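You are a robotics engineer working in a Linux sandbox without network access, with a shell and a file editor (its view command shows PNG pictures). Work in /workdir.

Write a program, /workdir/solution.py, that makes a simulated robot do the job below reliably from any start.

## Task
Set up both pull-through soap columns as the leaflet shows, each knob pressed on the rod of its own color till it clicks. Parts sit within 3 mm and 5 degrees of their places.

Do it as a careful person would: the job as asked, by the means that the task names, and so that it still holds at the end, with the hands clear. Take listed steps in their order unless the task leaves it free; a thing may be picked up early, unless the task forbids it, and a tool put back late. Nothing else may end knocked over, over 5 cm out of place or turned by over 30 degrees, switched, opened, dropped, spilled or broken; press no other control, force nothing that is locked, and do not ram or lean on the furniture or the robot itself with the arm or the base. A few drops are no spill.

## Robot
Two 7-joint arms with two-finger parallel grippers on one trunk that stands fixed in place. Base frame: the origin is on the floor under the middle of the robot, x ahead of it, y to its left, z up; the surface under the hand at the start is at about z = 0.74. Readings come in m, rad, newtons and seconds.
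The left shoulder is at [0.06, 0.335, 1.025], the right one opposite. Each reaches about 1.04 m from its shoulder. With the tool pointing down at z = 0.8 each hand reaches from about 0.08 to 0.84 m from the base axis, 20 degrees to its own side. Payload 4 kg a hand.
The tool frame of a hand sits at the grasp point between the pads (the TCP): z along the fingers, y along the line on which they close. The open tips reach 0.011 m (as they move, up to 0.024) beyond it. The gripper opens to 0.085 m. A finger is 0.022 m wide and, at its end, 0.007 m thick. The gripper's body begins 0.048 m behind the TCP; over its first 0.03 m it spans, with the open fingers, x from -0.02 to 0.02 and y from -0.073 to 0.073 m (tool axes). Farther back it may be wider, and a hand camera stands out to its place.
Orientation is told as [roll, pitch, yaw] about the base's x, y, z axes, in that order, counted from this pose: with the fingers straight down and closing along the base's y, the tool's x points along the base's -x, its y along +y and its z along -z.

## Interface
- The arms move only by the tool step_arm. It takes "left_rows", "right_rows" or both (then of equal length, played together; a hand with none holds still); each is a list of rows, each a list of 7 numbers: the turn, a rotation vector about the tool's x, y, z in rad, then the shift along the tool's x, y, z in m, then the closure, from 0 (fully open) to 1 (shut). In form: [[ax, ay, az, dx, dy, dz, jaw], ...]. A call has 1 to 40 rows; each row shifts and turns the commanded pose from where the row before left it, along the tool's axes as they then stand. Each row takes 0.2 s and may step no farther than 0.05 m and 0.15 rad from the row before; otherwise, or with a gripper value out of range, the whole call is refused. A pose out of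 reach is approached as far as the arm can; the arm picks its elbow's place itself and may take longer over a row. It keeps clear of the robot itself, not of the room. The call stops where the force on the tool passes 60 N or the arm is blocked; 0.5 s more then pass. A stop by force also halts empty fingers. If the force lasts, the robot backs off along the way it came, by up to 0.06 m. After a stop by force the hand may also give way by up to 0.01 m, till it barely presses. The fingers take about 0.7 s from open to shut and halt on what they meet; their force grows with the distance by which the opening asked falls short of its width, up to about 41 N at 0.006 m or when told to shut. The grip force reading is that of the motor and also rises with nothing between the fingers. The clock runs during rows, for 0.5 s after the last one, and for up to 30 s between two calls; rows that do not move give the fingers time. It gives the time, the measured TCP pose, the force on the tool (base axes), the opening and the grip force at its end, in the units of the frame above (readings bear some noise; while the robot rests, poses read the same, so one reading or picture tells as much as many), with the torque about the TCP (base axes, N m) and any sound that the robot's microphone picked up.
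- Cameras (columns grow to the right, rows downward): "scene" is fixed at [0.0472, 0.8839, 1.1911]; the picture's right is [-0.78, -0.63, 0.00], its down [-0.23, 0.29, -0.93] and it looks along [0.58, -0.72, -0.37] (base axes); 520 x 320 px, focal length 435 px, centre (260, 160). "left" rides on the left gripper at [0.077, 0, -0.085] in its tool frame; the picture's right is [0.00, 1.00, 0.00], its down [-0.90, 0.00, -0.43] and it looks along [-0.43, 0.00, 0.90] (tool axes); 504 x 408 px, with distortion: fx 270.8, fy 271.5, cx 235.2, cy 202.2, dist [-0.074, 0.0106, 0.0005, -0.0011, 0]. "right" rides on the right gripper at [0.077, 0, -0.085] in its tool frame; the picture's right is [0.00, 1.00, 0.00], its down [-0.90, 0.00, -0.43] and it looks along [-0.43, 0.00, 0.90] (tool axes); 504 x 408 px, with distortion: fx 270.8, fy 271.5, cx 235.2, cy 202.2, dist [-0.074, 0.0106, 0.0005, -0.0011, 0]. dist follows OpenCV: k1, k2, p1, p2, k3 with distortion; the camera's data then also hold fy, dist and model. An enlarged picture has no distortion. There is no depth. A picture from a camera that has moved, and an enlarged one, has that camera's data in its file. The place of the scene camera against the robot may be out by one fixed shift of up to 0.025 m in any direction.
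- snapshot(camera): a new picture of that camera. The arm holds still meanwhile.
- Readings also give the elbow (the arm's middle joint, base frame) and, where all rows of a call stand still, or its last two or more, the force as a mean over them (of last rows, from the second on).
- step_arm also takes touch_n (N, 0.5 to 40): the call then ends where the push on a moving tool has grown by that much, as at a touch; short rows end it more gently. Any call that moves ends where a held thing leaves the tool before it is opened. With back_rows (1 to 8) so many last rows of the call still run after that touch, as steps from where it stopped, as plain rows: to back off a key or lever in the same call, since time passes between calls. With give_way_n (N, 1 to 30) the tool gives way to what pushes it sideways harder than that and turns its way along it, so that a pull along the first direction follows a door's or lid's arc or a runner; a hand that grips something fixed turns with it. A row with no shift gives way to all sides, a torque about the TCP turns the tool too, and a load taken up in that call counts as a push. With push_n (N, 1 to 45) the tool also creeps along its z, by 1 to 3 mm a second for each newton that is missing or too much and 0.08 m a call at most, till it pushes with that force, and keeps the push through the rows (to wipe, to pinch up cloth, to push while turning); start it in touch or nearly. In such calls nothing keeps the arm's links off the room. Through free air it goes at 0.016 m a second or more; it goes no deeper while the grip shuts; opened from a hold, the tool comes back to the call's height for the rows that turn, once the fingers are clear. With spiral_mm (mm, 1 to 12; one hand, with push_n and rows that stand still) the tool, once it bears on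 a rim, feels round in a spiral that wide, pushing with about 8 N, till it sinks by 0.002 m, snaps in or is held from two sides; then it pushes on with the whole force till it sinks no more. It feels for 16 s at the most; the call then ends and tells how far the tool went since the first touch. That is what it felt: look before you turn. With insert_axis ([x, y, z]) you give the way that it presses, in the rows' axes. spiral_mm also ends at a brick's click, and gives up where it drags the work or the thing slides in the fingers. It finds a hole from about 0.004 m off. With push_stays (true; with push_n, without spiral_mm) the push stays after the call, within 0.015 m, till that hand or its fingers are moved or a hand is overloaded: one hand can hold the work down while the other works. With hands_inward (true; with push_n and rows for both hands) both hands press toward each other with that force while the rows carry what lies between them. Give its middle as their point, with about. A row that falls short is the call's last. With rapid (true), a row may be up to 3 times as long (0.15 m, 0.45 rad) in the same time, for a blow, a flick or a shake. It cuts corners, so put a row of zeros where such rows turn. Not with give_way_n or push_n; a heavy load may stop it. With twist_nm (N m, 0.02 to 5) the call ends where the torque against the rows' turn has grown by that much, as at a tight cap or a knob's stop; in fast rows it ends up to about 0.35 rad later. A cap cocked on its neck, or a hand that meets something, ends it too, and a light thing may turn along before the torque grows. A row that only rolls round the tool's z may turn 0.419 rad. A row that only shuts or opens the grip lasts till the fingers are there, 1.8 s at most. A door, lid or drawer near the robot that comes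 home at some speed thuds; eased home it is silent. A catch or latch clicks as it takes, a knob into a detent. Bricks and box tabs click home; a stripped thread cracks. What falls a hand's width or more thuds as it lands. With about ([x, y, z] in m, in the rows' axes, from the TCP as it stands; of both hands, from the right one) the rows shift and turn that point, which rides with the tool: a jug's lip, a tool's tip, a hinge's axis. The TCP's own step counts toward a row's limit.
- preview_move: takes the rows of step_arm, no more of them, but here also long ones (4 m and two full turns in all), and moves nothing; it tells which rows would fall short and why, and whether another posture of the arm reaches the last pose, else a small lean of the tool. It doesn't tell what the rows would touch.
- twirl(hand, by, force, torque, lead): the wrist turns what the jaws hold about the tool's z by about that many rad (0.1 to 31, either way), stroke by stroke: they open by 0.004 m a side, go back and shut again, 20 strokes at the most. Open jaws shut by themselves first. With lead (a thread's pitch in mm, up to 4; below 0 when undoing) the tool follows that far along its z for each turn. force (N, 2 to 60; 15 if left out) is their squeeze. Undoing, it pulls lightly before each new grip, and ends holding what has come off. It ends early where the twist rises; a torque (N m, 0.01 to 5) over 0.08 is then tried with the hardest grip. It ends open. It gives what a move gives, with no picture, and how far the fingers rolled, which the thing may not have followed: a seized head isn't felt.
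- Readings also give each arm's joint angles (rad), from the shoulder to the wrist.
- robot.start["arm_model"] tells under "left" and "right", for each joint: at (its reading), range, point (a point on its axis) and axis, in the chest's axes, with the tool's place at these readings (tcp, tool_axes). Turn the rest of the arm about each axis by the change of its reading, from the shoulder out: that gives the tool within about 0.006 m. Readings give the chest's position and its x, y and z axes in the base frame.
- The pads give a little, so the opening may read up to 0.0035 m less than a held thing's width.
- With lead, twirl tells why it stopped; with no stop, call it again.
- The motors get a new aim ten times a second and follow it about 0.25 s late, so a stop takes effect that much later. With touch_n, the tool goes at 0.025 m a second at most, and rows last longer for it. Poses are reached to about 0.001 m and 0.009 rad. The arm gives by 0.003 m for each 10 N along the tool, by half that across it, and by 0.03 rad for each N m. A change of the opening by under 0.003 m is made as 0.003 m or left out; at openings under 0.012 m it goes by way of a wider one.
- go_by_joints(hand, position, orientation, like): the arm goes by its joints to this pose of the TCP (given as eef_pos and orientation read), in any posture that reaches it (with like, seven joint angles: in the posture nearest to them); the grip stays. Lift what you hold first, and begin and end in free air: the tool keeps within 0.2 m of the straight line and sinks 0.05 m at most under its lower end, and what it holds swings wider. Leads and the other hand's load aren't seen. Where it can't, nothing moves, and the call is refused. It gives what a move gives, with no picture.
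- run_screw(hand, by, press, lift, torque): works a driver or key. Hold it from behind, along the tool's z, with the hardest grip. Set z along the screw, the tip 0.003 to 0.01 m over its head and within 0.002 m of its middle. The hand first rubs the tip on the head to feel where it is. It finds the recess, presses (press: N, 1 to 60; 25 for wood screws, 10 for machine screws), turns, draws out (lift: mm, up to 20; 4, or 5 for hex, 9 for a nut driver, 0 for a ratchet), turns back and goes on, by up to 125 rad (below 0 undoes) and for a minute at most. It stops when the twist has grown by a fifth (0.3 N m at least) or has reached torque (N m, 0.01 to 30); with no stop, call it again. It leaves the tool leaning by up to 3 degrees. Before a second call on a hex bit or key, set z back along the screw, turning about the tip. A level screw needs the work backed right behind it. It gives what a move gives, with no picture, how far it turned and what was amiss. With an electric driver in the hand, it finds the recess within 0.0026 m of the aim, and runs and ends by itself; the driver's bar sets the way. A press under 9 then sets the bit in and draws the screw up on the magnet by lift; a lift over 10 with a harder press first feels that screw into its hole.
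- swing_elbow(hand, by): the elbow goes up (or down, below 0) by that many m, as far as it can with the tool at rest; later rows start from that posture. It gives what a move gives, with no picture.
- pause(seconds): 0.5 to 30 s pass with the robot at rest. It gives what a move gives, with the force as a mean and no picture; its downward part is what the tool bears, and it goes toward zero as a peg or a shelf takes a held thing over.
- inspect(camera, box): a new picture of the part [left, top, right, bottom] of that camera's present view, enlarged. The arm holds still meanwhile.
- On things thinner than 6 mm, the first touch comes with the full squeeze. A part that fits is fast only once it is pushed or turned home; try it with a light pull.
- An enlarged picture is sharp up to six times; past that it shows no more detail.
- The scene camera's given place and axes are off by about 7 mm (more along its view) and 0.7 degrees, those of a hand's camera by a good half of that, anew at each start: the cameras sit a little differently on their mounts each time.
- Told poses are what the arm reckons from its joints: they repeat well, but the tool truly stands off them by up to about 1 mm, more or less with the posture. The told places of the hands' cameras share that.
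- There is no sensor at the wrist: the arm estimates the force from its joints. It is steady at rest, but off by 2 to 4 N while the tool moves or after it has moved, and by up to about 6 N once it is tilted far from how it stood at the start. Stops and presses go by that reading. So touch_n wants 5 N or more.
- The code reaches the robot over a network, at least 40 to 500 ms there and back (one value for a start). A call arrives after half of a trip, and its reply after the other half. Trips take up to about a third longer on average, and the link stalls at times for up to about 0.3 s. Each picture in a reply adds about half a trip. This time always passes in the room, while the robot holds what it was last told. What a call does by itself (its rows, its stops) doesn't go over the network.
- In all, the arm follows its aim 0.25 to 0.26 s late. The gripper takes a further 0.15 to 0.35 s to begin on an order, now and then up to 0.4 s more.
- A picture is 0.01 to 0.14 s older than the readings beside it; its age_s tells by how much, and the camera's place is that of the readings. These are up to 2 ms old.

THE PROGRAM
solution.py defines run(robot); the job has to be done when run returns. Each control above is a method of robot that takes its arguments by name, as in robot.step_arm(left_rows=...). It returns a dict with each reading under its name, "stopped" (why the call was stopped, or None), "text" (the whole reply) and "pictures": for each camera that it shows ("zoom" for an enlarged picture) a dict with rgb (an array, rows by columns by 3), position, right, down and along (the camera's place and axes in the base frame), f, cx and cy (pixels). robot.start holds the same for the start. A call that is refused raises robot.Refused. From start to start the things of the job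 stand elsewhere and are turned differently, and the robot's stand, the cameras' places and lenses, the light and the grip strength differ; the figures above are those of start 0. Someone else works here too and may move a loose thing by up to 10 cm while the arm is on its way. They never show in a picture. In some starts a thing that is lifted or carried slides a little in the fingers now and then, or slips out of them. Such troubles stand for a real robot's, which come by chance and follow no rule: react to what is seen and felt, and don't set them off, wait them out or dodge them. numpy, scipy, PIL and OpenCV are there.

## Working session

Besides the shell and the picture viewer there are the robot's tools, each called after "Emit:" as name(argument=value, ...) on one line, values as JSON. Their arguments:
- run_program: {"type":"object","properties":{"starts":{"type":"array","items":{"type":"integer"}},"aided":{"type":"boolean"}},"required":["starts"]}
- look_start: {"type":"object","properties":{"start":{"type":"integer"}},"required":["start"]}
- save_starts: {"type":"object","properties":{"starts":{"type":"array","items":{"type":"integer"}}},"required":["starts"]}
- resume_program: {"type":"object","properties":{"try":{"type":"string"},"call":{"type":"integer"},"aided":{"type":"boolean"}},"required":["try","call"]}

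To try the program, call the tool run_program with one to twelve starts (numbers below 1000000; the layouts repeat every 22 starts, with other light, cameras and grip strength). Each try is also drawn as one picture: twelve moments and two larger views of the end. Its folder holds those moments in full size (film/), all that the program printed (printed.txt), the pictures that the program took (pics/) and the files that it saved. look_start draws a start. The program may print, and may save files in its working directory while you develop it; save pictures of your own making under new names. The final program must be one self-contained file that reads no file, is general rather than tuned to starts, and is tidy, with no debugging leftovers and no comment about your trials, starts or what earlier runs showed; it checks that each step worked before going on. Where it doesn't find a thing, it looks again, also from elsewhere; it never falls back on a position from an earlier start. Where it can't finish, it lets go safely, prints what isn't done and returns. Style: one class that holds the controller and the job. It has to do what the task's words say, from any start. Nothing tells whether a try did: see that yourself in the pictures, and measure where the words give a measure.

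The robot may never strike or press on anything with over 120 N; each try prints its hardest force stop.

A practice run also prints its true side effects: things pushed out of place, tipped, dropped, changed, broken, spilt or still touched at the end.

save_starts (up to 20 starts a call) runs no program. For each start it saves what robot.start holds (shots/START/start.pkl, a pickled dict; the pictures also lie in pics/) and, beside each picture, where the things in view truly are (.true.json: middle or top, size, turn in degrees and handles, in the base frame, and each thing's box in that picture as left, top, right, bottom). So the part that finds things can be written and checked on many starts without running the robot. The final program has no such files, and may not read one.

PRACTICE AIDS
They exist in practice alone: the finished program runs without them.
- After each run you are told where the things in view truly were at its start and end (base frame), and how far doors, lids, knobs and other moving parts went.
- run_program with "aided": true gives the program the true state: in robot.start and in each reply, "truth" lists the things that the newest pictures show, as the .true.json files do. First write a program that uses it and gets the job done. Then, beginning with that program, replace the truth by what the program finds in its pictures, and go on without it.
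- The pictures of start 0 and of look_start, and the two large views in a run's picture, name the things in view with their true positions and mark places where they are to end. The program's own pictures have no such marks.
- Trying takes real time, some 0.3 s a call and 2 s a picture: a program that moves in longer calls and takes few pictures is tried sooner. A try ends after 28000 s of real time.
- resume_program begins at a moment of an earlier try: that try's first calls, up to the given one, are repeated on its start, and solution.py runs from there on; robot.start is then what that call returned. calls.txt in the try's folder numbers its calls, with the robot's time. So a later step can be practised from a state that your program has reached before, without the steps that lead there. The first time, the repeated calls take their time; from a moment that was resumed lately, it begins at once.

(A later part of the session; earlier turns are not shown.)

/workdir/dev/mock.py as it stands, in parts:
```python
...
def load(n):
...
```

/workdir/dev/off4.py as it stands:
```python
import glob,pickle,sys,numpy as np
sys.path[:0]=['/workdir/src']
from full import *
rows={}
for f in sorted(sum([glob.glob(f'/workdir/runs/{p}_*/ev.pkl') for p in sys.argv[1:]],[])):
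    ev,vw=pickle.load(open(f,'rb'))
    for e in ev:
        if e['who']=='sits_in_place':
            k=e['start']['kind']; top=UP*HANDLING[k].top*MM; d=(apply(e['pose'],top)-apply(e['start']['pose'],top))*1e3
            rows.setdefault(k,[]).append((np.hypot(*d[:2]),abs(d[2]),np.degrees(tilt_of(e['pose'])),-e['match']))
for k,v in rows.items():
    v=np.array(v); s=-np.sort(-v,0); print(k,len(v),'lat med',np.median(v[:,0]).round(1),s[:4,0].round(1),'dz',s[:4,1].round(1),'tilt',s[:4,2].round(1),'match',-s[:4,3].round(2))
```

Emit:
run_program(starts=[34,35,36,37,38,39,40,41], aided=true)

```text
start 34: the program ran to its end; ended at 613 s after 355 calls; force stops 0; side effects: none; picture: runs/020_start34/film.png
truly, at the start (base frame, m): column stand middle [0.511, 0.105, 0.777], turned 106.0 degrees; double ring yoke middle [0.579, 0.501, 0.75], turned 82.0 degrees; end cup middle [0.323, 0.324, 0.756], turned 23.0 degrees; column tube middle [0.381, 0.51, 0.79], turned -24.0 degrees; pink disc rod middle [0.401, 0.377, 0.809], turned 147.0 degrees; spoked rod guide middle [0.306, 0.447, 0.753], turned -175.0 degrees; end cup middle [0.31, -0.052, 0.756], turned -120.0 degrees; column tube middle [0.478, -0.282, 0.791], turned -154.0 degrees; teal disc rod middle [0.486, -0.136, 0.809], turned 138.0 degrees; spoked rod guide middle [0.351, -0.228, 0.753], turned -5.0 degrees; pink knob middle [0.454, -0.051, 0.755], turned 17.0 degrees; teal knob middle [0.593, -0.172, 0.755], turned -63.0 degrees; left column parts board middle [0.466, 0.401, 0.746], turned -82.0 degrees; right column parts board middle [0.43, -0.168, 0.746], turned -95.0 degrees
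truly, at the end (base frame, m): column stand middle [0.511, 0.105, 0.777], turned 106.0 degrees; double ring yoke middle [0.511, 0.105, 0.81], turned 105.0 degrees; end cup middle [0.494, 0.166, 0.767], turned 23.0 degrees; column tube middle [0.494, 0.166, 0.806], turned -25.0 degrees; pink disc rod middle [0.494, 0.165, 0.824], turned 148.0 degrees; spoked rod guide middle [0.494, 0.166, 0.852], turned -175.0 degrees; end cup middle [0.528, 0.043, 0.767], turned -121.0 degrees; column tube middle [0.527, 0.042, 0.806], turned -155.0 degrees; teal disc rod middle [0.527, 0.042, 0.824], turned 138.0 degrees; spoked rod guide middle [0.527, 0.042, 0.852], turned -7.0 degrees; pink knob middle [0.494, 0.165, 0.888], turned 5.0 degrees; teal knob middle [0.527, 0.042, 0.888], turned -62.0 degrees; left column parts board middle [0.466, 0.401, 0.746], turned -82.0 degrees; thumb nut middle [0.518, -0.718, 0.746], turned -90.0 degrees; thumb nut middle [0.592, -0.718, 0.746], turned -90.0 degrees
Both columns are set up.

start 35: the program ran to its end; ended at 735 s after 477 calls; force stops 0; side effects: none; picture: runs/020_start35/film.png
truly, at the start (base frame, m): column stand middle [0.583, -0.012, 0.777], turned 75.0 degrees; double ring yoke middle [0.639, 0.373, 0.75], turned -168.0 degrees; end cup middle [0.421, 0.283, 0.756], turned -13.0 degrees; column tube middle [0.465, 0.42, 0.791], turned -88.0 degrees; pink disc rod middle [0.496, 0.292, 0.809], turned -83.0 degrees; spoked rod guide middle [0.384, 0.379, 0.753], turned -83.0 degrees; end cup middle [0.34, -0.259, 0.756], turned -51.0 degrees; column tube middle [0.565, -0.387, 0.791], turned 59.0 degrees; teal disc rod middle [0.605, -0.183, 0.809], turned 87.0 degrees; spoked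 rod guide middle [0.337, -0.348, 0.753], turned -165.0 degrees; pink knob middle [0.645, -0.381, 0.757], turned -8.0 degrees; teal knob middle [0.561, -0.279, 0.757], turned 137.0 degrees; right column parts board middle [0.494, -0.284, 0.746], turned -88.0 degrees; left column parts board middle [0.489, 0.342, 0.746], turned -83.0 degrees
truly, at the end (base frame, m): column stand middle [0.583, -0.012, 0.777], turned 75.0 degrees; double ring yoke middle [0.582, -0.011, 0.81], turned -105.0 degrees; end cup middle [0.599, 0.05, 0.767], turned 2.0 degrees; column tube middle [0.599, 0.051, 0.806], turned -87.0 degrees; pink disc rod middle [0.599, 0.051, 0.824], turned -85.0 degrees; spoked rod guide middle [0.599, 0.051, 0.852], turned -82.0 degrees; end cup middle [0.565, -0.073, 0.767], turned -51.0 degrees; column tube middle [0.565, -0.074, 0.806], turned 59.0 degrees; teal disc rod middle [0.564, -0.074, 0.824], turned 93.0 degrees; spoked rod guide middle [0.564, -0.073, 0.852], turned -165.0 degrees; pink knob middle [0.599, 0.051, 0.888], turned -9.0 degrees; teal knob middle [0.564, -0.074, 0.888], turned 130.0 degrees; left column parts board middle [0.489, 0.342, 0.746], turned -83.0 degrees; right column parts board middle [0.494, -0.284, 0.746], turned -88.0 degrees
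Mishap: the rod slipped out of the left hand.
Mishap: the knob slipped out of the right hand.
Both columns are set up.

start 36: the program ran to its end; ended at 698 s after 406 calls; force stops 0; side effects: none; picture: runs/020_start36/film.png
truly, at the start (base frame, m): column stand middle [0.562, -0.011, 0.777], turned 115.0 degrees; double ring yoke middle [0.647, 0.291, 0.75], turned -94.0 degrees; end cup middle [0.337, 0.37, 0.754], turned -11.0 degrees; column tube middle [0.515, 0.365, 0.791], turned 178.0 degrees; pink disc rod middle [0.482, 0.206, 0.809], turned 59.0 degrees; spoked rod guide middle [0.434, 0.346, 0.753], turned 30.0 degrees; end cup middle [0.362, -0.233, 0.756], turned 25.0 degrees; column tube middle [0.484, -0.392, 0.791], turned 174.0 degrees; teal disc rod middle [0.566, -0.302, 0.809], turned -85.0 degrees; spoked rod guide middle [0.36, -0.364, 0.753], turned 162.0 degrees; pink knob middle [0.649, -0.378, 0.757], turned -149.0 degrees; teal knob middle [0.568, -0.356, 0.757], turned 98.0 degrees; left column parts board middle [0.512, 0.302, 0.746], turned -83.0 degrees; right column parts board middle [0.489, -0.3, 0.746], turned -85.0 degrees; column mould leaflet middle [0.819, -0.098, 0.873], turned -84.0 degrees
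truly, at the end (base frame, m): column stand middle [0.562, -0.011, 0.777], turned 115.0 degrees; double ring yoke middle [0.562, -0.011, 0.81], turned -65.0 degrees; end cup middle [0.536, 0.046, 0.767], turned -73.0 degrees; column tube middle [0.535, 0.046, 0.806], turned 177.0 degrees; pink disc rod middle [0.535, 0.047, 0.824], turned 59.0 degrees; spoked rod guide middle [0.535, 0.047, 0.852], turned 30.0 degrees; end cup middle [0.589, -0.069, 0.767], turned 18.0 degrees; column tube middle [0.588, -0.069, 0.806], turned 174.0 degrees; teal disc rod middle [0.588, -0.069, 0.824], turned -86.0 degrees; spoked rod guide middle [0.588, -0.069, 0.852], turned 163.0 degrees; pink knob middle [0.535, 0.047, 0.888], turned -149.0 degrees; right column parts board middle [0.489, -0.3, 0.746], turned -85.0 degrees; left column parts board middle [0.512, 0.302, 0.746], turned -83.0 degrees
Mishap: the cup slipped out of the right hand.
Both columns are set up.

start 37: the program ran to its end; ended at 666 s after 431 calls; force stops 0; side effects: none; picture: runs/020_start37/film.png
truly, at the start (base frame, m): column stand middle [0.584, 0.021, 0.777], turned -164.0 degrees; double ring yoke middle [0.716, 0.34, 0.75], turned 6.0 degrees; end cup middle [0.415, 0.292, 0.756], turned 3.0 degrees; column tube middle [0.554, 0.422, 0.79], turned 97.0 degrees; pink disc rod middle [0.62, 0.195, 0.809], turned 71.0 degrees; spoked rod guide middle [0.399, 0.392, 0.753], turned 40.0 degrees; end cup middle [0.447, -0.156, 0.756], turned -129.0 degrees; column tube middle [0.669, -0.189, 0.791], turned -124.0 degrees; teal disc rod middle [0.575, -0.252, 0.809], turned -88.0 degrees; spoked rod guide middle [0.413, -0.258, 0.753], turned 41.0 degrees; pink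 knob middle [0.687, -0.387, 0.752], turned -22.0 degrees; teal knob middle [0.631, -0.284, 0.757], turned 180.0 degrees; left column parts board middle [0.552, 0.301, 0.746], turned -88.0 degrees; right column parts board middle [0.568, -0.23, 0.746], turned -101.0 degrees
truly, at the end (base frame, m): column stand middle [0.584, 0.021, 0.777], turned -164.0 degrees; double ring yoke middle [0.584, 0.022, 0.81], turned 15.0 degrees; end cup middle [0.646, 0.039, 0.767], turned -12.0 degrees; column tube middle [0.645, 0.039, 0.806], turned 96.0 degrees; pink disc rod middle [0.646, 0.039, 0.824], turned 70.0 degrees; spoked rod guide middle [0.645, 0.039, 0.852], turned 39.0 degrees; end cup middle [0.522, 0.004, 0.767], turned -140.0 degrees; column tube middle [0.522, 0.004, 0.806], turned -124.0 degrees; teal disc rod middle [0.522, 0.005, 0.824], turned -87.0 degrees; spoked rod guide middle [0.522, 0.005, 0.852], turned 42.0 degrees; pink knob middle [0.646, 0.039, 0.888], turned 96.0 degrees; teal knob middle [0.522, 0.005, 0.888], turned -177.0 degrees; left column parts board middle [0.552, 0.301, 0.746], turned -88.0 degrees
Mishap: the cup slipped out of the right hand.
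Both columns are set up.

start 38: the program ran to its end; ended at 642 s after 412 calls; force stops 0; side effects: none; picture: runs/020_start38/film.png
truly, at the start (base frame, m): column stand middle [0.648, -0.025, 0.777], turned 154.0 degrees; double ring yoke middle [0.726, 0.207, 0.75], turned -78.0 degrees; end cup middle [0.439, 0.263, 0.756], turned 73.0 degrees; column tube middle [0.589, 0.427, 0.791], turned 70.0 degrees; pink disc rod middle [0.682, 0.396, 0.809], turned 35.0 degrees; spoked rod guide middle [0.434, 0.42, 0.753], turned 169.0 degrees; end cup middle [0.504, -0.241, 0.756], turned 88.0 degrees; column tube middle [0.68, -0.362, 0.791], turned -67.0 degrees; teal disc rod middle [0.64, -0.263, 0.809], turned -131.0 degrees; spoked rod guide middle [0.462, -0.374, 0.753], turned 41.0 degrees; pink knob middle [0.539, -0.144, 0.752], turned 156.0 degrees; teal knob middle [0.566, -0.286, 0.757], turned 162.0 degrees; right column parts board middle [0.595, -0.282, 0.746], turned -97.0 degrees; left column parts board middle [0.576, 0.324, 0.746], turned -92.0 degrees
truly, at the end (base frame, m): column stand middle [0.648, -0.025, 0.777], turned 154.0 degrees; double ring yoke middle [0.649, -0.026, 0.81], turned -25.0 degrees; end cup middle [0.591, 0.003, 0.767], turned 72.0 degrees; column tube middle [0.591, 0.002, 0.806], turned 71.0 degrees; pink disc rod middle [0.592, 0.002, 0.824], turned 34.0 degrees; spoked rod guide middle [0.592, 0.002, 0.852], turned 169.0 degrees; end cup middle [0.706, -0.053, 0.767], turned 89.0 degrees; column tube middle [0.706, -0.053, 0.806], turned -37.0 degrees; teal disc rod middle [0.707, -0.052, 0.824], turned -131.0 degrees; spoked rod guide middle [0.706, -0.053, 0.852], turned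 71.0 degrees; pink knob middle [0.592, 0.002, 0.888], turned 177.0 degrees; teal knob middle [0.707, -0.052, 0.888], turned 162.0 degrees; left column parts board middle [0.576, 0.324, 0.746], turned -92.0 degrees; right column parts board middle [0.595, -0.282, 0.746], turned -97.0 degrees
Both columns are set up.

start 39: the program ran to its end; ended at 513 s after 359 calls; force stops 0; side effects: none; picture: runs/020_start39/film.png
truly, at the start (base frame, m): column stand middle [0.516, -0.087, 0.777], turned -14.0 degrees; double ring yoke middle [0.568, 0.264, 0.75], turned -104.0 degrees; end cup middle [0.282, 0.204, 0.754], turned -71.0 degrees; column tube middle [0.368, 0.186, 0.791], turned 60.0 degrees; pink disc rod middle [0.446, 0.121, 0.809], turned -150.0 degrees; spoked rod guide middle [0.602, 0.115, 0.751], turned -99.0 degrees; end cup middle [0.32, -0.306, 0.756], turned -122.0 degrees; column tube middle [0.554, -0.257, 0.791], turned 24.0 degrees; teal disc rod middle [0.451, -0.276, 0.809], turned -22.0 degrees; spoked rod guide middle [0.323, -0.465, 0.753], turned -127.0 degrees; pink knob middle [0.541, -0.371, 0.757], turned -46.0 degrees; teal knob middle [0.599, -0.43, 0.754], turned -86.0 degrees; right column parts board middle [0.441, -0.363, 0.746], turned -69.0 degrees; left column parts board middle [0.449, 0.223, 0.746], turned -92.0 degrees
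truly, at the end (base frame, m): column stand middle [0.515, -0.087, 0.777], turned -14.0 degrees; double ring yoke middle [0.514, -0.087, 0.81], turned -15.0 degrees; end cup middle [0.453, -0.071, 0.767], turned -74.0 degrees; column tube middle [0.453, -0.072, 0.806], turned 60.0 degrees; pink disc rod middle [0.452, -0.072, 0.824], turned -150.0 degrees; spoked rod guide middle [0.452, -0.071, 0.852], turned -99.0 degrees; end cup middle [0.576, -0.103, 0.767], turned -106.0 degrees; column tube middle [0.575, -0.103, 0.806], turned 24.0 degrees; teal disc rod middle [0.575, -0.103, 0.824], turned -23.0 degrees; spoked rod guide middle [0.575, -0.103, 0.852], turned -127.0 degrees; pink knob middle [0.452, -0.072, 0.888], turned -46.0 degrees; teal knob middle [0.575, -0.103, 0.888], turned -84.0 degrees; right column parts board middle [0.441, -0.363, 0.746], turned -69.0 degrees
Both columns are set up.

start 40: the program ran to its end; ended at 512 s after 363 calls; force stops 0; side effects: none; picture: runs/020_start40/film.png
truly, at the start (base frame, m): column stand middle [0.577, 0.059, 0.777], turned -34.0 degrees; double ring yoke middle [0.691, 0.344, 0.75], turned 133.0 degrees; end cup middle [0.379, 0.247, 0.755], turned 72.0 degrees; column tube middle [0.53, 0.429, 0.789], turned -32.0 degrees; pink disc rod middle [0.542, 0.257, 0.809], turned -92.0 degrees; spoked rod guide middle [0.381, 0.347, 0.752], turned -170.0 degrees; end cup middle [0.388, -0.178, 0.756], turned -124.0 degrees; column tube middle [0.665, -0.382, 0.791], turned 145.0 degrees; teal disc rod middle [0.616, -0.25, 0.809], turned -101.0 degrees; spoked rod guide middle [0.401, -0.307, 0.753], turned -116.0 degrees; pink knob middle [0.694, -0.236, 0.757], turned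 -81.0 degrees; teal knob middle [0.578, -0.374, 0.757], turned 89.0 degrees; right column parts board middle [0.541, -0.28, 0.746], turned -93.0 degrees; left column parts board middle [0.543, 0.307, 0.746], turned -92.0 degrees
truly, at the end (base frame, m): column stand middle [0.577, 0.059, 0.777], turned -34.0 degrees; double ring yoke middle [0.577, 0.059, 0.81], turned 146.0 degrees; end cup middle [0.525, 0.095, 0.767], turned 73.0 degrees; column tube middle [0.524, 0.095, 0.806], turned -34.0 degrees; pink disc rod middle [0.524, 0.095, 0.824], turned -92.0 degrees; spoked rod guide middle [0.524, 0.095, 0.852], turned -170.0 degrees; end cup middle [0.63, 0.023, 0.767], turned -124.0 degrees; column tube middle [0.63, 0.023, 0.806], turned 145.0 degrees; teal disc rod middle [0.63, 0.023, 0.824], turned -101.0 degrees; spoked rod guide middle [0.63, 0.023, 0.852], turned -116.0 degrees; pink knob middle [0.524, 0.095, 0.888], turned -81.0 degrees; teal knob middle [0.63, 0.023, 0.888], turned 90.0 degrees; left column parts board middle [0.543, 0.307, 0.746], turned -92.0 degrees; right column parts board middle [0.541, -0.28, 0.746], turned -93.0 degrees
Both columns are set up.

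start 41: the program ran to its end; ended at 712 s after 568 calls; force stops 0; side effects: none; picture: runs/020_start41/film.png
truly, at the start (base frame, m): column stand middle [0.428, -0.114, 0.777], turned -10.0 degrees; double ring yoke middle [0.553, 0.318, 0.75], turned 43.0 degrees; end cup middle [0.322, 0.108, 0.755], turned 151.0 degrees; column tube middle [0.376, 0.312, 0.791], turned -97.0 degrees; pink disc rod middle [0.42, 0.189, 0.809], turned -83.0 degrees; spoked rod guide middle [0.27, 0.297, 0.753], turned 4.0 degrees; end cup middle [0.267, -0.252, 0.756], turned 109.0 degrees; column tube middle [0.379, -0.41, 0.791], turned -6.0 degrees; teal disc rod middle [0.3, -0.373, 0.809], turned 42.0 degrees; spoked rod guide middle [0.508, -0.382, 0.753], turned -118.0 degrees; pink knob middle [0.547, -0.253, 0.757], turned 154.0 degrees; teal knob middle [0.467, -0.457, 0.757], turned -21.0 degrees; right column parts board middle [0.406, -0.353, 0.746], turned -93.0 degrees; column mould leaflet middle [0.75, -0.127, 0.873], turned -85.0 degrees; left column parts board middle [0.414, 0.238, 0.746], turned -83.0 degrees
truly, at the end (base frame, m): column stand middle [0.426, -0.113, 0.777], turned -10.0 degrees; double ring yoke middle [0.426, -0.113, 0.81], turned -9.0 degrees; end cup middle [0.363, -0.102, 0.767], turned 151.0 degrees; column tube middle [0.362, -0.103, 0.806], turned -97.0 degrees; pink disc rod middle [0.363, -0.102, 0.824], turned -78.0 degrees; spoked rod guide middle [0.363, -0.102, 0.852], turned 12.0 degrees; end cup middle [0.489, -0.124, 0.767], turned 108.0 degrees; column tube middle [0.488, -0.124, 0.806], turned 11.0 degrees; teal disc rod middle [0.489, -0.123, 0.824], turned 40.0 degrees; spoked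 rod guide middle [0.488, -0.123, 0.852], turned -123.0 degrees; pink knob middle [0.363, -0.102, 0.888], turned 162.0 degrees; teal knob middle [0.489, -0.123, 0.888], turned -26.0 degrees; right column parts board middle [0.406, -0.353, 0.746], turned -93.0 degrees; left column parts board middle [0.414, 0.238, 0.746], turned -83.0 degrees
Mishap: the yoke slipped out of the left hand.
Mishap: the tube slipped out of the right hand.
Mishap: the tube slipped out of the right hand.
Mishap: the guide slipped out of the right hand.
Both columns are set up.
```

```bash
cd /workdir && python dev/off4.py 020; python dev/off3.py 020 | cut -c1-150; grep -E "TRUTH column stand|TRUTH teal knob" runs/020_start36/log.txt; grep -E "locate_stand|TROUBLE|release|=== " runs/020_start41/log.txt | awk '/locate_stand/{split($0,a,"rel"); gsub(/[][,]/," ",a[2]); split(a[2],b," "); if (b[1]*b[1]+b[2]*b[2]>1.5) print; next} /TROUBLE/{print}' | cut -c1-120; python - <<'EOF'
import pickle
ev,_=pickle.load(open('/workdir/runs/020_start41/ev.pkl','rb'))
last=None
for e in ev:
    if e['who']=='locate_stand' and e['truth']:
        t=e['truth'][0]; c=(t['centre'],t['yaw'])
        if c!=last: print(round(e['clock']),c); last=c
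EOF
python -c "
import cv2
a=cv2.imread('/workdir/runs/020_start36/film.png'); cv2.imwrite('/workdir/dev/m.png',a[600:])"
```

```text
cup 16 lat med 0.5 [0.8 0.8 0.7 0.7] dz [0.5 0.3 0.2 0.1] tilt [0.3 0.3 0.3 0.3] match [0.72 0.72 0.73 0.75]
yoke 8 lat med 0.7 [0.8 0.7 0.7 0.7] dz [0.7 0.6 0.5 0.4] tilt [0.3 0.2 0.1 0.1] match [0.82 0.83 0.84 0.86]
tube 16 lat med 0.9 [1.8 1.5 1.2 1.1] dz [1.7 1.3 1.3 1.2] tilt [2.3 2.2 2.2 1.9] match [0.64 0.65 0.67 0.68]
rod 17 lat med 1.0 [2.2 1.6 1.3 1.3] dz [2.1 1.2 1.1 1. ] tilt [0.6 0.5 0.3 0.3] match [0.52 0.53 0.55 0.6 ]
guide 16 lat med 0.5 [1.3 1.2 1.2 0.9] dz [0.8 0.7 0.4 0.4] tilt [0.5 0.4 0.4 0.4] match [0.83 0.84 0.85 0.85]
knob 16 lat med 1.2 [2.7 2.2 2.1 1.9] dz [0.7 0.6 0.6 0.5] tilt [1.3 1.1 1.  1. ] match [0.82 0.84 0.87 0.88]
cup 16 release rms 0.41 final rms 0.38 corr 0.78 slope 0.72 resid 0.24 tilt 0.1 dz -0.1 0.4 worst [0.9 0.8 0.7 0.7]
yoke 8 release rms 0.37 final rms 0.42 corr 0.37 slope 0.25 resid 0.39 tilt 0.25 dz 0.0 0.3 worst [0.8 0.8 0.7 0.7]
tube 16 release rms 0.5 final rms 2.14 corr 0.37 slope 1.4 resid 1.99 tilt 0.15 dz -0.8 0.9 worst [4.9 4.  3.9 3.9]
rod 16 release rms 0.4 final rms 0.68 corr 0.58 slope 1.09 resid 0.56 tilt 0.2 dz 0.4 1.1 worst [2.2 1.4 1.3 1.1]
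guide 16 release rms 0.39 final rms 0.47 corr 0.71 slope 0.91 resid 0.33 tilt 0.2 dz 0.2 0.3 worst [1.4 1.2 1.2 1. ]
knob 16 release rms 0.39 final rms 1.09 corr 0.23 slope 0.66 resid 1.06 tilt 1.75 dz 0.4 0.6 worst [2.7 2.2 2.1 2.1]
 640.9   TRUTH teal knob [0.588, -0.069, 0.888] 0
 189.3 TROUBLE RuntimeError('the yoke slipped out of the left hand') 
 289.5   fit[230] locate_stand stand m0.83 rel [1.2, -1.0, 0.1] t0.2 h-0.4
 328.5 TROUBLE RuntimeError('the tube slipped out of the right hand') 
 379.9 TROUBLE RuntimeError('the tube slipped out of the right hand') 
 508.3   fit[406] locate_stand stand m0.77 rel [0.6, -1.6, 0.8] t0.1 h-0.7
 545.4 TROUBLE RuntimeError('the guide slipped out of the right hand') 
135 ([0.428, -0.114, 0.777], -10.0)
268 ([0.426, -0.113, 0.777], -10.0)
```

View /workdir/dev/m.png

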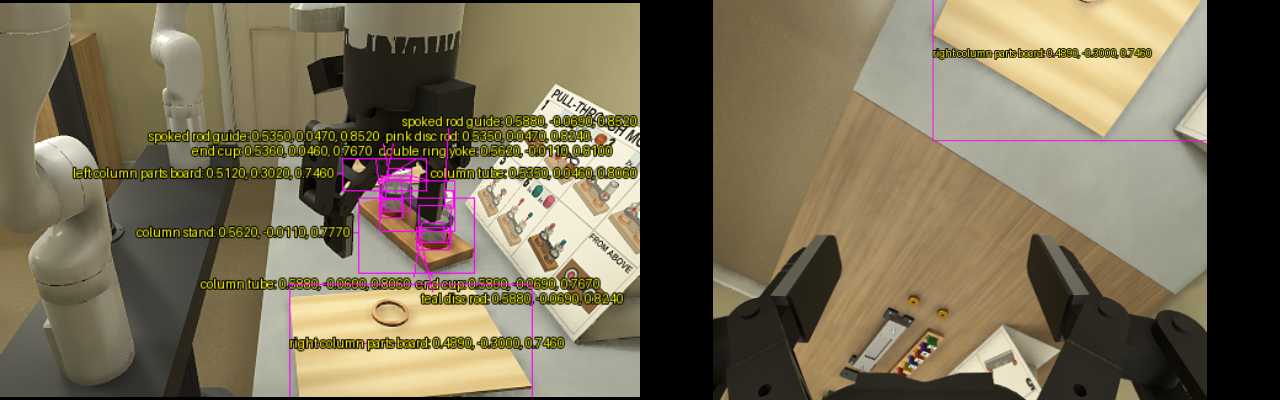

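```bash
cd /workdir && ls && wc -l src/*.py && cat dev/build.py && df -h /workdir | tail -1 && du -sh runs
```

```text
dev
pics
runs
shots
solution.py
src
start0
   761 src/a_vision.py
  1037 src/b_job.py
  1798 src/full.py
  3596 total
import sys
s=open('/workdir/src/a_vision.py').read()+open('/workdir/src/b_job.py').read()
open('/workdir/src/full.py','w').write(s)
if 'final' not in sys.argv:
    opt={a.split('=')[0]:eval(a.split('=')[1]) for a in sys.argv[1:]}
    s+=f'\n_DEV = {opt!r}\n'+open('/workdir/dev/wrap.py').read()
open('/workdir/solution.py','w').write(s)
compile(s,'solution.py','exec')
/dev/vda        252G  8.7G   73G  11% /
7.0G	runs
```

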